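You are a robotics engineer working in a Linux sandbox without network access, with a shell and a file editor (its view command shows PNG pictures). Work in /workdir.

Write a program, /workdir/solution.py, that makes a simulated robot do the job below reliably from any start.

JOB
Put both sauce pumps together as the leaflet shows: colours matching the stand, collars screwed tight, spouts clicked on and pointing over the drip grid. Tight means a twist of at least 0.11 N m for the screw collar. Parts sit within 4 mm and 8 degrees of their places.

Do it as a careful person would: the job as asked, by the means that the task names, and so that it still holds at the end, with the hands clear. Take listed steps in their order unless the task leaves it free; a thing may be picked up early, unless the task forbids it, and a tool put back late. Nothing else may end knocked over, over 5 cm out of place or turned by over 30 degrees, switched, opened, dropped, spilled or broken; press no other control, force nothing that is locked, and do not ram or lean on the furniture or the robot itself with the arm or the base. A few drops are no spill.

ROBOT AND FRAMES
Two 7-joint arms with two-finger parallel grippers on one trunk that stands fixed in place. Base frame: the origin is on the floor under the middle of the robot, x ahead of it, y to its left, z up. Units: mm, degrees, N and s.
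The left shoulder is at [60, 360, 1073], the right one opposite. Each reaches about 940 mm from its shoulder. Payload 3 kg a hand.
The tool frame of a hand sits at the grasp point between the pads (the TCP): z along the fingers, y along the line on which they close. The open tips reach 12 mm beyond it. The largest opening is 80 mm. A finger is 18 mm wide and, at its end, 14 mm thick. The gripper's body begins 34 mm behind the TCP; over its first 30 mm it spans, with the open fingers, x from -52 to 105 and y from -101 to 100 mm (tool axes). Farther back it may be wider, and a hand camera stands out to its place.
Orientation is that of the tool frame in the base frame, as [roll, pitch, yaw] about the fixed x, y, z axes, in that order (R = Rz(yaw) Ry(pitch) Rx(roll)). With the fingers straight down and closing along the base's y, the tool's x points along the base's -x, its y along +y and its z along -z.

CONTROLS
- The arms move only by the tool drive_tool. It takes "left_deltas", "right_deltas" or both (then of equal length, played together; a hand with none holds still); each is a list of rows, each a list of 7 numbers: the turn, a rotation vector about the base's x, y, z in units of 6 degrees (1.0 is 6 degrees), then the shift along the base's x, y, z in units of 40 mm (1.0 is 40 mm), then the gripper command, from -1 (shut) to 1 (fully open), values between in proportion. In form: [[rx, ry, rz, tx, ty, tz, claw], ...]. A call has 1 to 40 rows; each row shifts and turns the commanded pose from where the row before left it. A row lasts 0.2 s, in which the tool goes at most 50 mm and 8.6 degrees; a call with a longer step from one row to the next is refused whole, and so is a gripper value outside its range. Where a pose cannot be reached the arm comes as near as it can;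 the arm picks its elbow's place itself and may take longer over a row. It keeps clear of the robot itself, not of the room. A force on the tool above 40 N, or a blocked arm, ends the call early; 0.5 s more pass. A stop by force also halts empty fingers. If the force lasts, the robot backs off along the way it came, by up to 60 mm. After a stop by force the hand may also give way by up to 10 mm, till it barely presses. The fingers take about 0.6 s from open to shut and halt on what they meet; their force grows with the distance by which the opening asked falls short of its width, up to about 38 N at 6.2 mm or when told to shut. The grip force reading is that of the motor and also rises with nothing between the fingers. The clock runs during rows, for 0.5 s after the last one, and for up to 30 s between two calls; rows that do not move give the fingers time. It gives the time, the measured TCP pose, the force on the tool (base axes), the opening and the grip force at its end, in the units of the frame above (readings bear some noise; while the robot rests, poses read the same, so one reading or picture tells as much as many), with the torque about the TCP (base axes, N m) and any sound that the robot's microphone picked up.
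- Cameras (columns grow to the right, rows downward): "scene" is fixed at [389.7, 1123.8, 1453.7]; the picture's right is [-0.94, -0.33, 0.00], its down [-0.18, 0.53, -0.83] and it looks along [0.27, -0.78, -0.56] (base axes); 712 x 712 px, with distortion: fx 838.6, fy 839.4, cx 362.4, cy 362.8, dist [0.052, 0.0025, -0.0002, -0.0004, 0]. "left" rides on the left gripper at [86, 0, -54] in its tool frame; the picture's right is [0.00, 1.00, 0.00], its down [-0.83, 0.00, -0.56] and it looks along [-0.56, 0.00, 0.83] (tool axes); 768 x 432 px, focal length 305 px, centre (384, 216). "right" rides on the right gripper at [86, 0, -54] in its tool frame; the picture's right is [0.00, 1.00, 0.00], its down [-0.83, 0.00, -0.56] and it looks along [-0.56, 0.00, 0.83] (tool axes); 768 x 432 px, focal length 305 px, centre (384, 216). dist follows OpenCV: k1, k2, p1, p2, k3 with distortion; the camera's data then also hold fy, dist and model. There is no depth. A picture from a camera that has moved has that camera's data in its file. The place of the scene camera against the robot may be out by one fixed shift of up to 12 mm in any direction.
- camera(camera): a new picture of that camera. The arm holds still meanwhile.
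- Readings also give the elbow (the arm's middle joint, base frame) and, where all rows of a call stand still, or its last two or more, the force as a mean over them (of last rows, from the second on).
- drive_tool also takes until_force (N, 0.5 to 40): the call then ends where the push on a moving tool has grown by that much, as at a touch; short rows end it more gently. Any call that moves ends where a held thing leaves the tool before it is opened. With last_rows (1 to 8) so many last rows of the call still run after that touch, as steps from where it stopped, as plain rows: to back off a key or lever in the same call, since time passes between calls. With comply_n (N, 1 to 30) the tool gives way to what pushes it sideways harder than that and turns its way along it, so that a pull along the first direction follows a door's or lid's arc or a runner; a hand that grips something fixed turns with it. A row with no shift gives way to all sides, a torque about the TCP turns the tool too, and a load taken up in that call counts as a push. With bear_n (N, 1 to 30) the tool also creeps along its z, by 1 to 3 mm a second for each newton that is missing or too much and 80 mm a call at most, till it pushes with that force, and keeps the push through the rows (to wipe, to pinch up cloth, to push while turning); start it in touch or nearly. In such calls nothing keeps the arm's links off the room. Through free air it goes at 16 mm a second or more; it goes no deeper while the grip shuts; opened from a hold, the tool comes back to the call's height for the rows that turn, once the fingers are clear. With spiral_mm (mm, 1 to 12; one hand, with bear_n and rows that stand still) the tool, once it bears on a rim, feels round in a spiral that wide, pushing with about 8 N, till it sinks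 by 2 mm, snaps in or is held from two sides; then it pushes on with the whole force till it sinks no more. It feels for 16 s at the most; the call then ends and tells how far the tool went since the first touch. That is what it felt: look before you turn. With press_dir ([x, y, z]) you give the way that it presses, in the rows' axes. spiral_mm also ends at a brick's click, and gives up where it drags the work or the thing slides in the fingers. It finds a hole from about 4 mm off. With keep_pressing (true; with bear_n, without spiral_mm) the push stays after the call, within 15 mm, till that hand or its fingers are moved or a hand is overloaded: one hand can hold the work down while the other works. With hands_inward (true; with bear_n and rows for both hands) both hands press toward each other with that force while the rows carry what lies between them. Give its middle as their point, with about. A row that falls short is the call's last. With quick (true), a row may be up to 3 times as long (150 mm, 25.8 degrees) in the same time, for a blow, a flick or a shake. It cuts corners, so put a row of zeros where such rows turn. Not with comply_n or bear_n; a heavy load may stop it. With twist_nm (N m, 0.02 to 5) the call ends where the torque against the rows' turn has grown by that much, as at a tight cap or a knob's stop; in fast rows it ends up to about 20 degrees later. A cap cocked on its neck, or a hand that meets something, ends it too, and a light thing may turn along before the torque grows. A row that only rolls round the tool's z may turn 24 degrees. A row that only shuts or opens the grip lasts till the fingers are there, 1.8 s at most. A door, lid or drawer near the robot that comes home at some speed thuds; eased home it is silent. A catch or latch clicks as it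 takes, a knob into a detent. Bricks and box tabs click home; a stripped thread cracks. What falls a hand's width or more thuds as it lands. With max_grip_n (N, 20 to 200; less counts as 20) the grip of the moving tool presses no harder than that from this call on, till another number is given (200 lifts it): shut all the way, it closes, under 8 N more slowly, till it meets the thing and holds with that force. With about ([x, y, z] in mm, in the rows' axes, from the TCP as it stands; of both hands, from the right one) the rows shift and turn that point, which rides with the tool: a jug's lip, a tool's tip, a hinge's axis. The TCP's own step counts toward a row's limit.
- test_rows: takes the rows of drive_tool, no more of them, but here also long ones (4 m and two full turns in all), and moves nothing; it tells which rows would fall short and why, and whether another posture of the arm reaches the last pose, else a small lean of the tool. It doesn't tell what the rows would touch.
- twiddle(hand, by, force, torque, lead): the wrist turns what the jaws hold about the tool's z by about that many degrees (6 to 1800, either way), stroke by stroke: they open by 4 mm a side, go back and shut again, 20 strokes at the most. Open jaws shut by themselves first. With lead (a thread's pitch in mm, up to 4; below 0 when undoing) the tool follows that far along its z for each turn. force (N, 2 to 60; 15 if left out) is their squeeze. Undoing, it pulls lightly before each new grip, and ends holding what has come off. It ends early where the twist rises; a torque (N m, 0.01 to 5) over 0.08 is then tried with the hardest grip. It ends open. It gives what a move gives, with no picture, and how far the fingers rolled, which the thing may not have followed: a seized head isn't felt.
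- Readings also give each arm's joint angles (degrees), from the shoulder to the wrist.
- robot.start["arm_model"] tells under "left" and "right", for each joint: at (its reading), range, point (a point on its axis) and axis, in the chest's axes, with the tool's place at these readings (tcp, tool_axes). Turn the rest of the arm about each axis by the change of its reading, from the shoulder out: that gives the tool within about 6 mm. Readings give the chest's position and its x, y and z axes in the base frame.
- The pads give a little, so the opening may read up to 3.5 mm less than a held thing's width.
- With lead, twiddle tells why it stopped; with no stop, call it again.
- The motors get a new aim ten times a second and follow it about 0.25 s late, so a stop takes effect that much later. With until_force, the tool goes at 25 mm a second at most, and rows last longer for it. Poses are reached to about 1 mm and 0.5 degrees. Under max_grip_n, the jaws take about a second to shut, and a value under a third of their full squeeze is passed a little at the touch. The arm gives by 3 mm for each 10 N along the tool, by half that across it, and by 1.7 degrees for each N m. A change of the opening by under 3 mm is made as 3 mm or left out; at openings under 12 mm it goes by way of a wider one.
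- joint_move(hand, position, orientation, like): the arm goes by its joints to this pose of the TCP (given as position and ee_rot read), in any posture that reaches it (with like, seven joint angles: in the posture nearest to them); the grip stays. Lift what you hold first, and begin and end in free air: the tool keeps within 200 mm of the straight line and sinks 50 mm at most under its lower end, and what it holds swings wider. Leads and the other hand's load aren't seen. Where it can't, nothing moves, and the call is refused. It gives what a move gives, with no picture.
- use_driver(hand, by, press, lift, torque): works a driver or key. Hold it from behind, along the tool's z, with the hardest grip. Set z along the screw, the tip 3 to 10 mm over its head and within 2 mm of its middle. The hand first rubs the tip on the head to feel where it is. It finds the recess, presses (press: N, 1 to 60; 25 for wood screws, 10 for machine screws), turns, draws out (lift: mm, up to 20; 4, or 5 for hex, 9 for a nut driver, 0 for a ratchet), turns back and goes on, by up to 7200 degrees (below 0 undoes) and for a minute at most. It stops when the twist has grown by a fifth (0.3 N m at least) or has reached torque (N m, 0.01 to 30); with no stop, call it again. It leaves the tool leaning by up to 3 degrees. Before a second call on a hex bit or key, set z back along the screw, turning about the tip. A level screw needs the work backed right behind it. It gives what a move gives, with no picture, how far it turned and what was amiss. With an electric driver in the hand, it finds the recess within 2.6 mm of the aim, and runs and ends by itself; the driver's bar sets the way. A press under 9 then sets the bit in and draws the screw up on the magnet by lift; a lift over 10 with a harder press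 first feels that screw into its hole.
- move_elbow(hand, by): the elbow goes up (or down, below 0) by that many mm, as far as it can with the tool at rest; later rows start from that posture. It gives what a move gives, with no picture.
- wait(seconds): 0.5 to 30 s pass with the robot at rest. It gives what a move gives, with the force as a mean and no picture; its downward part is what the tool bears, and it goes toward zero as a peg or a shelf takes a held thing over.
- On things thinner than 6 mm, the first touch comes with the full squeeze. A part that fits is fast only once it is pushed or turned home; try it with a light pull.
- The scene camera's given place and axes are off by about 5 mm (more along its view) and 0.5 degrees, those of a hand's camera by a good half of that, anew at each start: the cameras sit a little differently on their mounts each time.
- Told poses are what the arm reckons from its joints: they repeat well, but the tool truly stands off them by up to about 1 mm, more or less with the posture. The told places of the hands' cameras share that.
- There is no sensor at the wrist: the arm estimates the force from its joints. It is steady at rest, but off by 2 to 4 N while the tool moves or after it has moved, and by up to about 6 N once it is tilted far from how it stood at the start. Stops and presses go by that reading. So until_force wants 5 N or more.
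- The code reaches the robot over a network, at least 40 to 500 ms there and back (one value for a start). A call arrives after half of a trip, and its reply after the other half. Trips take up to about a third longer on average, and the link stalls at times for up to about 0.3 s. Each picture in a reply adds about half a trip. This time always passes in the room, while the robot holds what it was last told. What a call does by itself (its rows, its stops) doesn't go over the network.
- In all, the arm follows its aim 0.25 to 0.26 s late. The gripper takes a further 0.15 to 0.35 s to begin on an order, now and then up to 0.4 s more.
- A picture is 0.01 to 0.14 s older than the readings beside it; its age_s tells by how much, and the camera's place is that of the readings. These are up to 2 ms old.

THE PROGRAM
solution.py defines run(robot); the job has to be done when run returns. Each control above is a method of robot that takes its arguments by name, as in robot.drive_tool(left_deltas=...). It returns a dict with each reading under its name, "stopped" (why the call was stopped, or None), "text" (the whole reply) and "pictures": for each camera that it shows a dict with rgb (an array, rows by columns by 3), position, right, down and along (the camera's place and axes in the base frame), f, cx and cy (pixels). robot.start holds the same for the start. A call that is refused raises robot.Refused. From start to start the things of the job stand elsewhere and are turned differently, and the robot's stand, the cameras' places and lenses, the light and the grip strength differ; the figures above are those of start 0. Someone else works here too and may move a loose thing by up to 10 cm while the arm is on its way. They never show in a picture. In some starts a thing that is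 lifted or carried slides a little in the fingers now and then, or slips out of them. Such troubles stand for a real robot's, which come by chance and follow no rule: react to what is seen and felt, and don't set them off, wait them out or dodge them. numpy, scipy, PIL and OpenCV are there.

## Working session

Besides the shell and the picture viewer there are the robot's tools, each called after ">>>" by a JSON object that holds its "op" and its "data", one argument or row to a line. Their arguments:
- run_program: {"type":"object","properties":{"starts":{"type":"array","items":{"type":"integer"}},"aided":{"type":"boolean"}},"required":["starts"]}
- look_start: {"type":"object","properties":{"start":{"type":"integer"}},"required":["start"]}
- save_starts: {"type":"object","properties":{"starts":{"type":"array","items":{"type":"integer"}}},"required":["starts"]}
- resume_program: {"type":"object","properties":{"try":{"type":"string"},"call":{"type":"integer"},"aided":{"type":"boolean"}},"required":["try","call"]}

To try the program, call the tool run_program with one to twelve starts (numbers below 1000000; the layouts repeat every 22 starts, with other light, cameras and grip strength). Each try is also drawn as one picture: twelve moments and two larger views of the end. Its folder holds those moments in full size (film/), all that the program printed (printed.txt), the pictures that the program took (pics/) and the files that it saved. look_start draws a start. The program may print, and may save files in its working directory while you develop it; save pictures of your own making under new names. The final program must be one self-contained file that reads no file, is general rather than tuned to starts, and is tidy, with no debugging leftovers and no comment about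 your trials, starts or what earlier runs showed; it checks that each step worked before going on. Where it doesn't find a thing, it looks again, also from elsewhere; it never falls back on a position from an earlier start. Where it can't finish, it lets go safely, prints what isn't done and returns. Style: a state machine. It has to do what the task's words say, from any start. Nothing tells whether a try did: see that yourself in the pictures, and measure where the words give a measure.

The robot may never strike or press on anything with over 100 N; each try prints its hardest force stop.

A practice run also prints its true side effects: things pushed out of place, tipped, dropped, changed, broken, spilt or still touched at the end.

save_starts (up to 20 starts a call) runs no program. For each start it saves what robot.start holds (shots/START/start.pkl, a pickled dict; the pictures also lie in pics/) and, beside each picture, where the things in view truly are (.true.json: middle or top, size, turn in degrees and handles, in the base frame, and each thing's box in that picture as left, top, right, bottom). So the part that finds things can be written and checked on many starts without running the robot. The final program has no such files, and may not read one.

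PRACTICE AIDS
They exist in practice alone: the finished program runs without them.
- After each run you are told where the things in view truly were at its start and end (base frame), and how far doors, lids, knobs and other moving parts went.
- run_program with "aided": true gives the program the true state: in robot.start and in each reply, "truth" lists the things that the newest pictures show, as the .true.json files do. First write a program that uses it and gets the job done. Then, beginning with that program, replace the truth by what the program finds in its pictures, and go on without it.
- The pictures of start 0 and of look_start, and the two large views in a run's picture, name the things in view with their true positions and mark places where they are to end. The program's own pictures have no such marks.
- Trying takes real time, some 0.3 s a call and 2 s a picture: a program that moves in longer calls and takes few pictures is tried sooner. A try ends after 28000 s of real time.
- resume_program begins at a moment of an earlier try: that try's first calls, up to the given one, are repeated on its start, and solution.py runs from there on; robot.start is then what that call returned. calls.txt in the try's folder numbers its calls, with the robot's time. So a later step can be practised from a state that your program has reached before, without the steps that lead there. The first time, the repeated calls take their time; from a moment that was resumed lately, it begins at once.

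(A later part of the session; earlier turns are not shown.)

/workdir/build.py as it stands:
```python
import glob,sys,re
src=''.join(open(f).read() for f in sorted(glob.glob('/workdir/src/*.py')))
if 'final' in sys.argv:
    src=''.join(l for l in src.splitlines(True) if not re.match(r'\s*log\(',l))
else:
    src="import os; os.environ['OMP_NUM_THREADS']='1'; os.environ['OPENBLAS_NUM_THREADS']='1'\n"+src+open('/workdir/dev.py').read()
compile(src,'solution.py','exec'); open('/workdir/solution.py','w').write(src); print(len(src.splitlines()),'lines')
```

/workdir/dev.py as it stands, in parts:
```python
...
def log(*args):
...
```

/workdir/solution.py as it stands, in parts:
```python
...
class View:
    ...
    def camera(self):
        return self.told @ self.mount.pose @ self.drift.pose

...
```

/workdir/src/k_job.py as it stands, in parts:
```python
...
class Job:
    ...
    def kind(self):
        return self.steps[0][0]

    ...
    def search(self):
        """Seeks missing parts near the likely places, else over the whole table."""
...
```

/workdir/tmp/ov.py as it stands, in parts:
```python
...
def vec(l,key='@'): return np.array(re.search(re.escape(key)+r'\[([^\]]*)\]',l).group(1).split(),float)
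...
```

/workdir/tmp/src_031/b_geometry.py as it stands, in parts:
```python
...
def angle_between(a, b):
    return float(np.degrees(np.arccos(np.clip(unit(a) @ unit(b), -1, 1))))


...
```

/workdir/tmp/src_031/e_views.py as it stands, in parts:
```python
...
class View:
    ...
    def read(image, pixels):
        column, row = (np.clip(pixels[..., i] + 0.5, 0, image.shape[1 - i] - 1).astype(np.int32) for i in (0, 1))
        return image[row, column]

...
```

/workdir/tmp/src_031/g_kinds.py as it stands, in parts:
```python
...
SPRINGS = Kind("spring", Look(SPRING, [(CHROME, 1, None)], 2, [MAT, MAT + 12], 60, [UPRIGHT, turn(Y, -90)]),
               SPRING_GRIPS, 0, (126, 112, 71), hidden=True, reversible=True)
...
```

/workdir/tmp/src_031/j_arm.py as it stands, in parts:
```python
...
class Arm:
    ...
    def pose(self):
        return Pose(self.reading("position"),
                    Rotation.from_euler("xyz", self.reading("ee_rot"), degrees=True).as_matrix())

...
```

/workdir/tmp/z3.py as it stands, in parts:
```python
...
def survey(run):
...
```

>>> {"op": "resume_program", "data": {
  "try": "028_start266",
  "call": 58
}}

```text
start 266: the program ran to its end; ended at 776 s after 280 calls; force stops 0; side effects: none; picture: runs/032_start266/film.png
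truly, at the start (base frame, mm): pump stand middle [685.0, 231.0, 765.0], turned 104.0 degrees; sesame oil jar middle [906.0, 657.0, 793.0], turned -145.0 degrees; pump barrel middle [896.0, 360.0, 793.0], turned -104.0 degrees; valve ball middle [790.0, 444.0, 755.0], turned -21.0 degrees; pump spring middle [699.0, 493.0, 765.0], turned -11.0 degrees; pump plunger middle [725.0, 404.0, 779.0], turned 149.0 degrees; soy sauce jar middle [847.0, -235.0, 793.0], turned 28.0 degrees; pump barrel middle [847.0, 49.0, 766.0], turned -22.0 degrees; valve ball middle [771.0, -54.0, 755.0], turned 73.0 degrees; pump spring middle [776.0, -143.0, 765.0], turned 132.0 degrees; pump plunger middle [725.0, -25.0, 779.0], turned 127.0 degrees; screw collar middle [629.0, 449.0, 757.0], turned -46.0 degrees; sesame oil spout middle [828.0, 515.0, 759.0], turned 36.0 degrees; screw collar middle [669.0, 3.0, 757.0], turned 147.0 degrees; soy sauce spout middle [642.0, -231.0, 753.0], turned -164.0 degrees; pump rack middle [752.0, -103.0, 782.0], turned -93.0 degrees
truly, at the end (base frame, mm): pump stand middle [685.0, 231.0, 765.0], turned 104.0 degrees; sesame oil jar middle [867.0, 839.0, 767.0], turned -52.0 degrees; pump barrel middle [896.0, 360.0, 793.0], turned -104.0 degrees; valve ball middle [790.0, 444.0, 755.0], turned -21.0 degrees; pump spring middle [699.0, 493.0, 765.0], turned -11.0 degrees; pump plunger middle [725.0, 404.0, 779.0], turned 149.0 degrees; soy sauce jar middle [847.0, -235.0, 793.0], turned 28.0 degrees; pump barrel middle [847.0, 49.0, 766.0], turned -22.0 degrees; valve ball middle [771.0, -54.0, 755.0], turned 73.0 degrees; pump spring middle [776.0, -143.0, 765.0], turned 132.0 degrees; pump plunger middle [725.0, -25.0, 779.0], turned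 127.0 degrees; screw collar middle [629.0, 449.0, 757.0], turned -46.0 degrees; sesame oil spout middle [828.0, 515.0, 759.0], turned 36.0 degrees; screw collar middle [669.0, 3.0, 757.0], turned 147.0 degrees; soy sauce spout middle [642.0, -231.0, 753.0], turned -164.0 degrees
Setback: the sesame oil jar can't be taken where it lies
Setback: the sesame oil jar had to be drawn to a better place
Setback: the sesame oil jar had to be drawn to a better place
Setback: the sesame oil jar had to be drawn to a better place
Setback: the sesame oil jar had to be drawn to a better place
Setback: the sesame oil jar had to be drawn to a better place
Setback: the sesame oil jar had to be drawn to a better place
Setback: the sesame oil jar had to be drawn to a better place
Setback: the sesame oil jar had to be drawn to a better place
Setback: the sesame oil jar had to be drawn to a better place
Setback: the sesame oil jar had to be drawn to a better place
Setback: the sesame oil jar had to be drawn to a better place
Setback: the sesame oil jar had to be drawn to a better place
Setback: the sesame oil jar had to be drawn to a better place
Setback: the sesame oil jar had to be drawn to a better place
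Not done: sesame oil jar (sesame oil pump)
```

```bash
cd /workdir; grep -n -E "drag|pressed|touch|approach|found sesame oil jar" runs/032_start266/log.txt | head -50 | cut -c1-230; ls runs/032_start266/film | head -20
```

```text
26:174 #44 found sesame oil jar@[856.  791.2 768. ] T90.0 0.73 0.47
41:174 #44 STATE drag sesame oil jar
48:214 #48 found sesame oil jar@[856.9 789.6 767.9] T90.1 0.74 0.55
50:214 #48 STATE drag sesame oil jar
52:227 #52   approach [ 0.  -0.4 -0.5] [2.6 1.9 0.7] None
53:228 #53 drag sesame oil jar@[856.9 789.6 767.9] T90.1 [846.8 780.4 811.1] 45.00 [-68.9 -57.9   0. ] [847.2 780.3 808.8] [0.2 1.8 4.2]
54:229 #54   pressed [848.2 780.9 808.6] [0.3 0.4 9.2]
55:233 #55   dragged [777.6 721.8 802.5] [ 2.3  3.4 -0.2] None
64:252 #66 found sesame oil jar@[862.  798.1 768. ] T90.0 0.70 0.52
66:252 #66 STATE drag sesame oil jar
68:271 #70   approach [ 0.4 -0.3  0.9] [2.6 1.8 2.3] None
69:272 #71 drag sesame oil jar@[862.  798.1 768. ] T90.0 [843.9 788.9 811.1] 45.00 [-68.9 -57.9   0. ] [844.8 789.8 808.8] [1.  0.2 6.2]
70:273 #72   pressed [844.9 789.7 808.7] [ 1.4  0.5 10.3]
71:276 #73   dragged [775.1 730.6 803.4] [2.3 3.1 0.6] None
80:296 #84 found sesame oil jar@[861.6 801.4 768. ] T90.0 0.71 0.49
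82:296 #84 STATE drag sesame oil jar
84:315 #88   approach [-0.2 -0.4 -0.1] [0.4 1.4 0.8] None
85:317 #89 drag sesame oil jar@[861.6 801.4 768. ] T90.0 [843.5 792.2 811.1] 45.00 [-68.9 -57.9   0. ] [844.2 792.  809. ] [1.4 1.8 3.5]
86:318 #90   pressed [844.5 792.9 809.1] [1.4 1.5 8.2]
87:321 #91   dragged [774.6 734.2 803.2] [1.9 1.3 0.8] None
96:341 #102 found sesame oil jar@[858.3 800.4 768. ] T90.0 0.71 0.49
98:341 #102 STATE drag sesame oil jar
100:360 #106   approach [-0.1  0.8 -0.2] [ 0.7  0.7 -1. ] None
101:362 #107   touch [844.8 789.4 807.8] [1.4 2.1 2.5]
102:363 #108 drag sesame oil jar@[858.3 800.4 768. ] T90.0 [844.9 789.3 810. ] 60.00 [-68.9 -57.9   0. ] [845.3 789.5 807.6] [1.7 1.7 5.9]
103:364 #109   pressed [845.6 789.6 807.6] [1.1 1.  9.7]
104:367 #110   dragged [775.3 731.1 801.8] [2.8 2.3 1.9] None
113:386 #121 found sesame oil jar@[859.5 804.2 768. ] T90.0 0.71 0.49
115:386 #121 STATE drag sesame oil jar
117:405 #125   approach [0.1 0.3 1.3] [1.6 1.  0.8] None
118:406 #126 drag sesame oil jar@[859.5 804.2 768. ] T90.0 [841.4 795.  811.1] 45.00 [-84.6 -30.8   0. ] [841.7 795.4 809. ] [1.8 0.3 3.8]
119:407 #127   pressed [842.  795.6 808.9] [2.3 0.4 7.6]
120:411 #128   dragged [756.8 763.4 803.1] [1.1 3.1 0.8] None
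128:427 #137 found sesame oil jar@[859.2 813.3 768. ] T90.0 0.72 0.44
130:427 #137 STATE drag sesame oil jar
132:444 #141   approach [-0.5 -0.3  0.1] [ 1.9 -0.3  0. ] None
133:446 #142   touch [839.  801.6 808. ] [3.1 0.6 1.5]
134:447 #143 drag sesame oil jar@[859.2 813.3 768. ] T90.0 [837.8 802.2 810. ] 60.00 [-84.6 -30.8   0. ] [837.8 802.1 807.9] [2.6 1.8 4.2]
135:448 #144   pressed [839.2 802.5 807.8] [3.1 2.  7.9]
136:452 #145   dragged [754.1 770.1 801.4] [ 0.7  0.1 -0.9] None
144:468 #154 found sesame oil jar@[860.4 822.2 768. ] T90.0 0.73 0.43
146:468 #154 STATE drag sesame oil jar
148:485 #158   approach [ 0.4 -0.4  0.2] [-0.6  0.7  1.2] None
149:486 #159 drag sesame oil jar@[860.4 822.2 768. ] T90.0 [834.3 805.  811.1] 45.00 [-68.9 -57.9   0. ] [834.9 805.6 809.1] [1.2 1.1 6.4]
150:487 #160   pressed [835.5 804.9 808.9] [0.6 1.  9.5]
151:491 #161   dragged [765.8 746.  802.8] [2.8 1.  1.6] None
159:507 #170 found sesame oil jar@[860.3 825.  768. ] T90.0 0.72 0.39
161:507 #170 STATE drag sesame oil jar
163:524 #174   approach [-0.3  0.1  0.6] [ 1.4 -0.1  2.7] None
164:526 #175 drag sesame oil jar@[860.3 825.  768. ] T90.0 [834.3 807.8 811.1] 45.00 [-68.9 -57.9   0. ] [834.8 808.2 809.1] [1.8 0.  4.4]
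00_107s.png
01_130s.png
02_153s.png
03_172s.png
04_234s.png
05_282s.png
06_355s.png
07_427s.png
08_507s.png
09_565s.png
10_673s.png
11_776s.png
```

```bash
cd /workdir; sed -n 108,118p runs/032_start266/calls.txt; cat > tmp/g4.py <<'E'
import numpy as np
np.set_printoptions(precision=1,suppress=True)
def run(robot):
    d=np.array([-68.9,-57.9,0]); d/=np.linalg.norm(d)
    def show(r):
        t=robot.camera(camera='scene').get('truth') or []
        j=[x for x in t if 'sesame oil jar' in x['name']]
        print(r['left_position'],r['left_contact_force'],[(np.round(x['centre'],1).tolist(),x.get('tilt'),x.get('turn')) for x in j])
    show(robot.start)
    for i in range(8):
        show(robot.drive_tool(left_deltas=[[0,0,0,*(d*5/40),-1]]))
E
cp tmp/g4.py solution.py
```

```text
108 213.8 s camera
109 222.2 s joint_move
110 223.4 s drive_tool
111 224.8 s drive_tool
112 226.8 s drive_tool
113 228.2 s drive_tool
114 229.0 s drive_tool
115 232.8 s drive_tool
116 234.2 s drive_tool
117 235.3 s drive_tool
118 238.5 s joint_move
```

>>> {"op": "resume_program", "data": {
  "try": "032_start266",
  "call": 114,
  "aided": true
}}

```text
start 266: the program ran to its end; ended at 237 s after 17 calls; force stops 0; side effects: pump jar oil is still touched; picture: runs/033_start266/film.png
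truly, at the start (base frame, mm): pump stand middle [685.0, 231.0, 765.0], turned 104.0 degrees; sesame oil jar middle [906.0, 657.0, 793.0], turned -145.0 degrees; pump barrel middle [896.0, 360.0, 793.0], turned -104.0 degrees; valve ball middle [790.0, 444.0, 755.0], turned -21.0 degrees; pump spring middle [699.0, 493.0, 765.0], turned -11.0 degrees; pump plunger middle [725.0, 404.0, 779.0], turned 149.0 degrees; soy sauce jar middle [847.0, -235.0, 793.0], turned 28.0 degrees; pump barrel middle [847.0, 49.0, 766.0], turned -22.0 degrees; valve ball middle [771.0, -54.0, 755.0], turned 73.0 degrees; pump spring middle [776.0, -143.0, 765.0], turned 132.0 degrees; pump plunger middle [725.0, -25.0, 779.0], turned 127.0 degrees; screw collar middle [629.0, 449.0, 757.0], turned -46.0 degrees; sesame oil spout middle [828.0, 515.0, 759.0], turned 36.0 degrees; screw collar middle [669.0, 3.0, 757.0], turned 147.0 degrees; soy sauce spout middle [642.0, -231.0, 753.0], turned -164.0 degrees; pump rack middle [752.0, -103.0, 782.0], turned -93.0 degrees
truly, at the end (base frame, mm): pump stand middle [685.0, 231.0, 765.0], turned 104.0 degrees; sesame oil jar middle [850.0, 783.0, 777.0], turned -132.0 degrees; pump barrel middle [896.0, 360.0, 793.0], turned -104.0 degrees; valve ball middle [790.0, 444.0, 755.0], turned -21.0 degrees; pump spring middle [699.0, 493.0, 765.0], turned -11.0 degrees; pump plunger middle [725.0, 404.0, 779.0], turned 149.0 degrees; soy sauce jar middle [847.0, -235.0, 793.0], turned 28.0 degrees; pump barrel middle [847.0, 49.0, 766.0], turned -22.0 degrees; valve ball middle [771.0, -54.0, 755.0], turned 73.0 degrees; pump spring middle [776.0, -143.0, 765.0], turned 132.0 degrees; pump plunger middle [725.0, -25.0, 779.0], turned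 127.0 degrees; screw collar middle [629.0, 449.0, 757.0], turned -46.0 degrees; sesame oil spout middle [828.0, 515.0, 759.0], turned 36.0 degrees; screw collar middle [669.0, 3.0, 757.0], turned 147.0 degrees; soy sauce spout middle [642.0, -231.0, 753.0], turned -164.0 degrees; pump rack middle [764.0, 530.0, 782.0], turned -96.0 degrees
[848.1, 780.5, 808.8] [0.3, 0.4, 9.2] [([858.0, 789.0, 767.0], 89, None)]
[844.1, 777.3, 808.7] [0.5, 0.5, 8.9] [([858.0, 789.0, 767.0], 89, None)]
[839.9, 774.4, 808.7] [1.5, 0.6, 8.4] [([858.0, 789.0, 767.0], 89, None)]
[835.9, 771.2, 808.8] [2.1, 1.0, 9.9] [([858.0, 789.0, 767.0], 89, None)]
[832.0, 768.4, 808.7] [1.9, 2.7, 9.2] [([858.0, 789.0, 767.0], 89, None)]
[828.8, 764.9, 808.8] [2.3, 2.5, 8.0] [([857.0, 789.0, 768.0], 89, None)]
[824.9, 761.2, 808.4] [3.4, 1.2, 7.1] [([855.0, 787.0, 772.0], 89, None)]
[821.4, 757.4, 807.7] [2.1, 1.4, 6.9] [([853.0, 784.0, 774.0], 89, None)]
[817.1, 754.3, 806.3] [2.2, -0.6, 6.9] [([850.0, 783.0, 777.0], 89, None)]
```

```bash
cd /workdir && rm -f steps.txt && python build.py; cat tmp/z9.py; python tmp/z9.py 2>&1 | cut -c1-200 | tail -50
```

```text
2397 lines
import glob,re,numpy as np
def vec(l): return np.array(re.search(r'@\[([^\]]*)\]',l).group(1).split(),float)
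for f in sorted(glob.glob('/workdir/runs/0[12][0-9]_*/log.txt')):
    run=f.split('/')[-2]
    if run<'020' or run.startswith('021'): continue
    L=open(f).read().split('\n'); done='put together' in open(f[:-7]+'printed.txt').read()
    for i,l in enumerate(L):
        m=re.search(r'SETBACK the (.*) slipped out',l)
        if not m: continue
        k=m.group(1)
        pl=[x for x in L[:i] if f' plan {k}@' in x][-1]; cl=[x for x in L[:i] if ' closed ' in x][-1]
        fo=next((x for x in L[i:] if f'found {k}@' in x),None)
        forced=any('DROP' in x.upper() for x in L[max(0,i-12):i])
        r=lambda p:min(np.hypot(p[0]-60,p[1]-s) for s in (360,-360))
        a=vec(pl); s=f"{run} {k[:12]:12} t+{int(l.split()[0])-int(cl.split()[0]):3} from {a[:2].round()} "
        if 'over its pump' in l: s+='over pump'
        elif fo: b=vec(fo); s+=f"to {b.round()} {re.search(r'T[0-9]+',fo).group(0)} r={r(b):.0f}"
        print(s,'forced'*forced,'' if done else 'FAILED')
023_start33 plunger      t+ 11 from [746.  92.] to [764.  62. 752.] T84 r=765 forced FAILED
023_start33 collar       t+  9 from [623. -40.] to [624. -38. 757.] T0 r=649 forced FAILED
023_start33 soy sauce sp t+  4 from [ 692. -115.] to [ 612. -129.  759.] T0 r=599 forced FAILED
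023_start33 soy sauce sp t+  4 from [684. -13.] to [682. -12. 759.] T180 r=713 forced FAILED
023_start33 soy sauce sp t+ 17 from [636. -34.] to [ 679. -156.  759.] T90 r=652  FAILED
023_start37 barrel       t+ 10 from [873.  10.] to [883. 157. 760.] T73 r=848 forced 
023_start37 barrel       t+  7 from [826. 418.] to [827. 416. 768.] T72 r=769 forced 
023_start37 collar       t+  7 from [755. 669.] to [760. 645. 757.] T0 r=755 forced 
023_start37 sesame oil s t+  7 from [633. 683.] to [606. 684. 750.] T89 r=634 forced 
023_start38 sesame oil j t+  4 from [936. 595.] to [939. 604. 792.] T9 r=912 forced 
023_start38 spring       t+  8 from [579.  12.] to [573. -44. 748.] T90 r=603 forced 
023_start38 collar       t+  9 from [684. 509.] to [685. 508. 757.] T0 r=642 forced 
023_start39 barrel       t+ 12 from [ 845. -118.] to [732.  62. 790.] T93 r=735 forced 
023_start39 plunger      t+  8 from [715. 445.] to [716. 443. 780.] T0 r=661 forced 
023_start39 collar       t+ 12 from [662. 530.] to [701. 344. 757.] T0 r=641 forced 
023_start39 soy sauce sp t+ 11 from [ 605. -249.] to [ 605. -239.  764.] T20 r=559 forced 
023_start43 soy sauce ja t+  9 from [ 912. -274.] to [ 918. -296.  785.] T0 r=860 forced 
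023_start43 ball         t+ 10 from [722. 562.] to [742. 454. 755.] T0 r=689 forced 
023_start43 spring       t+  8 from [ 656. -238.] to [ 651. -207.  757.] T90 r=611 forced 
023_start43 plunger      t+ 14 from [ 690. -211.] to [738.  19. 780.] T0 r=759 forced 
023_start43 collar       t+  8 from [599. 452.] to [600. 451. 757.] T0 r=548 forced 
023_start43 sesame oil s t+  8 from [689. 383.] to [690. 382. 759.] T0 r=630 forced 
023_start56 sesame oil j t+  9 from [847. 642.] to [847. 671. 792.] T9 r=846 forced 
023_start56 soy sauce ja t+ 13 from [ 813. -273.] to [731. -39. 798.] T7 r=744 forced 
023_start56 barrel       t+  8 from [ 806. -160.] to [ 811. -158.  769.] T73 r=777 forced 
023_start56 plunger      t+  7 from [619. 646.] to [619. 645. 780.] T0 r=628 forced 
023_start56 collar       t+  9 from [649. -12.] to [650. -11. 757.] T0 r=686 forced 
023_start56 sesame oil s t+ 11 from [737. 635.] to [728. 514. 761.] T4 r=685 forced 
023_start56 soy sauce sp t+ 10 from [ 599. -191.] to [ 610. -126.  754.] T11 r=597 forced 
023_start58 barrel       t+  6 from [818.  17.] to [748. 106. 789.] T140 r=733 forced 
023_start58 spring       t+  8 from [719. -63.] to [720. -63. 765.] T0 r=723 forced 
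023_start58 collar       t+  8 from [ 583. -204.] to [ 651. -204.  757.] T180 r=611 forced 
023_start63 plunger      t+  4 from [612. 439.] to [611. 438. 780.] T0 r=557 forced 
023_start63 soy sauce sp t+  7 from [ 673. -232.] to [ 674. -231.  759.] T0 r=627 forced 
024_start222 barrel       t+  4 from [896. 360.] to [870. 309. 764.] T68 r=812  
024_start227 sesame oil j t+ 10 from [841. 337.] to [888. 280. 769.] T89 r=832  
024_start227 barrel       t+  5 from [848. 560.] to [855. 569. 793.] T131 r=822  
024_start228 soy sauce ja t+  6 from [ 853. -328.] to [ 766. -169.  791.] T90 r=732  
024_start228 plunger      t+  4 from [707. 554.] to [662. 541. 756.] T95 r=629  
025_start232 sesame oil s t+  4 from [737. 634.] to [737. 634. 759.] T0 r=730  
025_start233 plunger      t+  3 from [725. -22.] to [727. -21. 780.] T0 r=748  
025_start234 barrel       t+  5 from [818.  17.] to [836.  82. 763.] T78 r=824  
025_start235 soy sauce ja t+  5 from [686. -28.] to [758. 106. 785.] T0 r=743  
025_start241 sesame oil j t+ 10 from [812. 512.] to [813. 511. 793.] T0 r=768  
026_start251 spring       t+  7 from [609. 539.] to [750. 300. 749.] T94 r=693  
026_start251 sesame oil s t+  6 from [711. 581.] to [782. 386. 751.] T180 r=722  
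026_start252 sesame oil s t+  4 from [688. 576.] to [690. 577. 759.] T0 r=666  
026_start260 barrel       t+  3 from [820. 377.] to [824. 379. 768.] T72 r=764  
028_start266 sesame oil j t+  6 from [905. 658.] to [856. 790. 768.] T90 r=905  FAILED
028_start271 sesame oil j t+ 12 from [840. 337.] to [908. 294. 768.] T90 r=850  FAILED
```

```bash
cd /workdir && cp tmp/src_031/*.py src/ && python build.py && ls steps.txt drops.txt 2>&1; cat tmp/z3.py; cat tmp/z2.py | head -40
```

```text
2343 lines
ls: cannot access 'steps.txt': No such file or directory
ls: cannot access 'drops.txt': No such file or directory
# survey replay from any run (final builds too)
exec(open('/workdir/tmp/ov.py').read())
import time
cv2.setNumThreads(1)
d=pickle.load(open(sorted(glob.glob('/workdir/runs/026_start248/ov/*.pkl'))[0],'rb')); CIT=Pose(*d['tool']).inverse()@Pose(*d['told'])
def pic_files(run): return sorted(glob.glob(f'/workdir/runs/{run}/pics/*.png'),key=lambda f:int(os.path.basename(f).split('_')[0]))[3:]
def view_of(g,mounts,gap=80):
    pic=json.load(open(g[:-3]+'json')); pic['rgb']=cv2.imread(g)[...,::-1]; v=View(pic,mounts[g.split('_')[-1][:-4]],CIT,gap); v.rgb=pic['rgb']; return v
def survey(run):
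    mounts={h:Correction([3,3,5,.3,.3,.3]) for h in HANDS}
    V=[view_of(g,mounts) for g in pic_files(run)[:21]]
    sc=Scene(); sc.furnish(V); hints={}
    for kind in SEARCH_ORDER:
        dd=sc.find(kind,V)
        if sc.missing(kind): hints[kind.name]=dd
    return sc,V,mounts,hints
import sys
__name__='x'
exec(open('/workdir/tmp/z1.py').read())
runs=[f.split('/')[-2] for f in sorted(glob.glob(f'/workdir/runs/{sys.argv[1]}/log.txt'))][int(sys.argv[2])::2]
for run in runs:
    res=[]
    for rep in range(2):
        V,mounts=survey_views(run); t0=time.time()
        sc=Scene(); sc.furnish(V)
        found=sc.racks+[sc.stand]; corrections=list(mounts.values())+[v.drift for v in V]
        s=[round(edge_support(t,V,found),2) for t in found]; a=np.r_[[m.pose.p for m in mounts.values()]]
        fit([Freedom([t],LEVEL) for t in found],V,found,(8,5,3,2),corrections)
        b=np.r_[[m.pose.p for m in mounts.values()]]
        res.append((s,round(np.abs(a-b).max(),2),a))
    print(run,res[0][:2],res[1][:2],'rep diff',round(np.abs(res[0][2]-res[1][2]).max(),2),flush=True)
```

```bash
cd /workdir && cat > tmp/g5.py <<'E'
exec(open('/workdir/tmp/z3.py').read())
def one(run):
    t0=time.time(); sc,V,m,hints=survey(run)
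    L=[l for l in open(f'/workdir/runs/{run}/log.txt') if ' plan ' in l]
    old=[(re.search(r'plan (.*?)@',l).group(1),vec(l),float(re.search(r' T([0-9.]+)',l).group(1))) for l in L]
    bad=[]
    for p in sc.loose:
        c=[o for o in old if o[0]==p.kind.name]
        if not c: continue
        o=min(c,key=lambda o:np.linalg.norm(o[1]-p.middle)); d=np.linalg.norm(o[1]-p.middle); T=angle_between(p.pose.axis,Z)
        dt=min(abs(T-o[2]),abs(180-T-o[2]) if p.kind is SPRINGS else 999)
        if d>3 or dt>5: bad.append((p.kind.name,round(d,1),round(T),o[2]))
    return run,len(sc.loose),list(hints),bad,round(time.time()-t0)
if __name__=='__main__':
    from multiprocessing import Pool
    runs=[f.split('/')[-2] for pat in sys.argv[1:] for f in sorted(glob.glob(f'/workdir/runs/{pat}/log.txt'))]
    with Pool(2) as p:
        for r in p.imap(one,runs): print(r,flush=True)
E
timeout 575 python tmp/g5.py '028_*' '026_*' 2>&1 | sed 's/np.float64//g' | cut -c1-200
```

```text
('028_start266', 14, [], [], 41)
('028_start267', 14, [], [], 36)
('028_start268', 14, [], [], 38)
('028_start269', 14, [], [], 49)
('028_start270', 14, [], [], 41)
('028_start271', 14, [], [], 37)
('028_start272', 14, [], [], 46)
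('028_start273', 14, [], [], 34)
('028_start274', 14, [], [], 36)
('028_start280', 14, [], [], 40)
('028_start281', 14, [], [], 40)
('028_start303', 14, [], [], 38)
('026_start244', 14, [], [], 39)
('026_start245', 14, [], [], 30)
('026_start246', 14, [], [], 34)
('026_start247', 14, [], [], 37)
('026_start248', 14, [], [], 45)
('026_start249', 14, [], [], 39)
('026_start250', 14, [], [], 47)
('026_start251', 14, [], [], 42)
('026_start252', 14, [], [], 35)
('026_start260', 14, [], [], 36)
('026_start282', 14, [], [], 40)
('026_start304', 14, [], [], 38)
```

```bash
cd /workdir && python build.py; df -h /workdir | tail -1
```

```text
2343 lines
/dev/vda        252G   12G   70G  15% /
```

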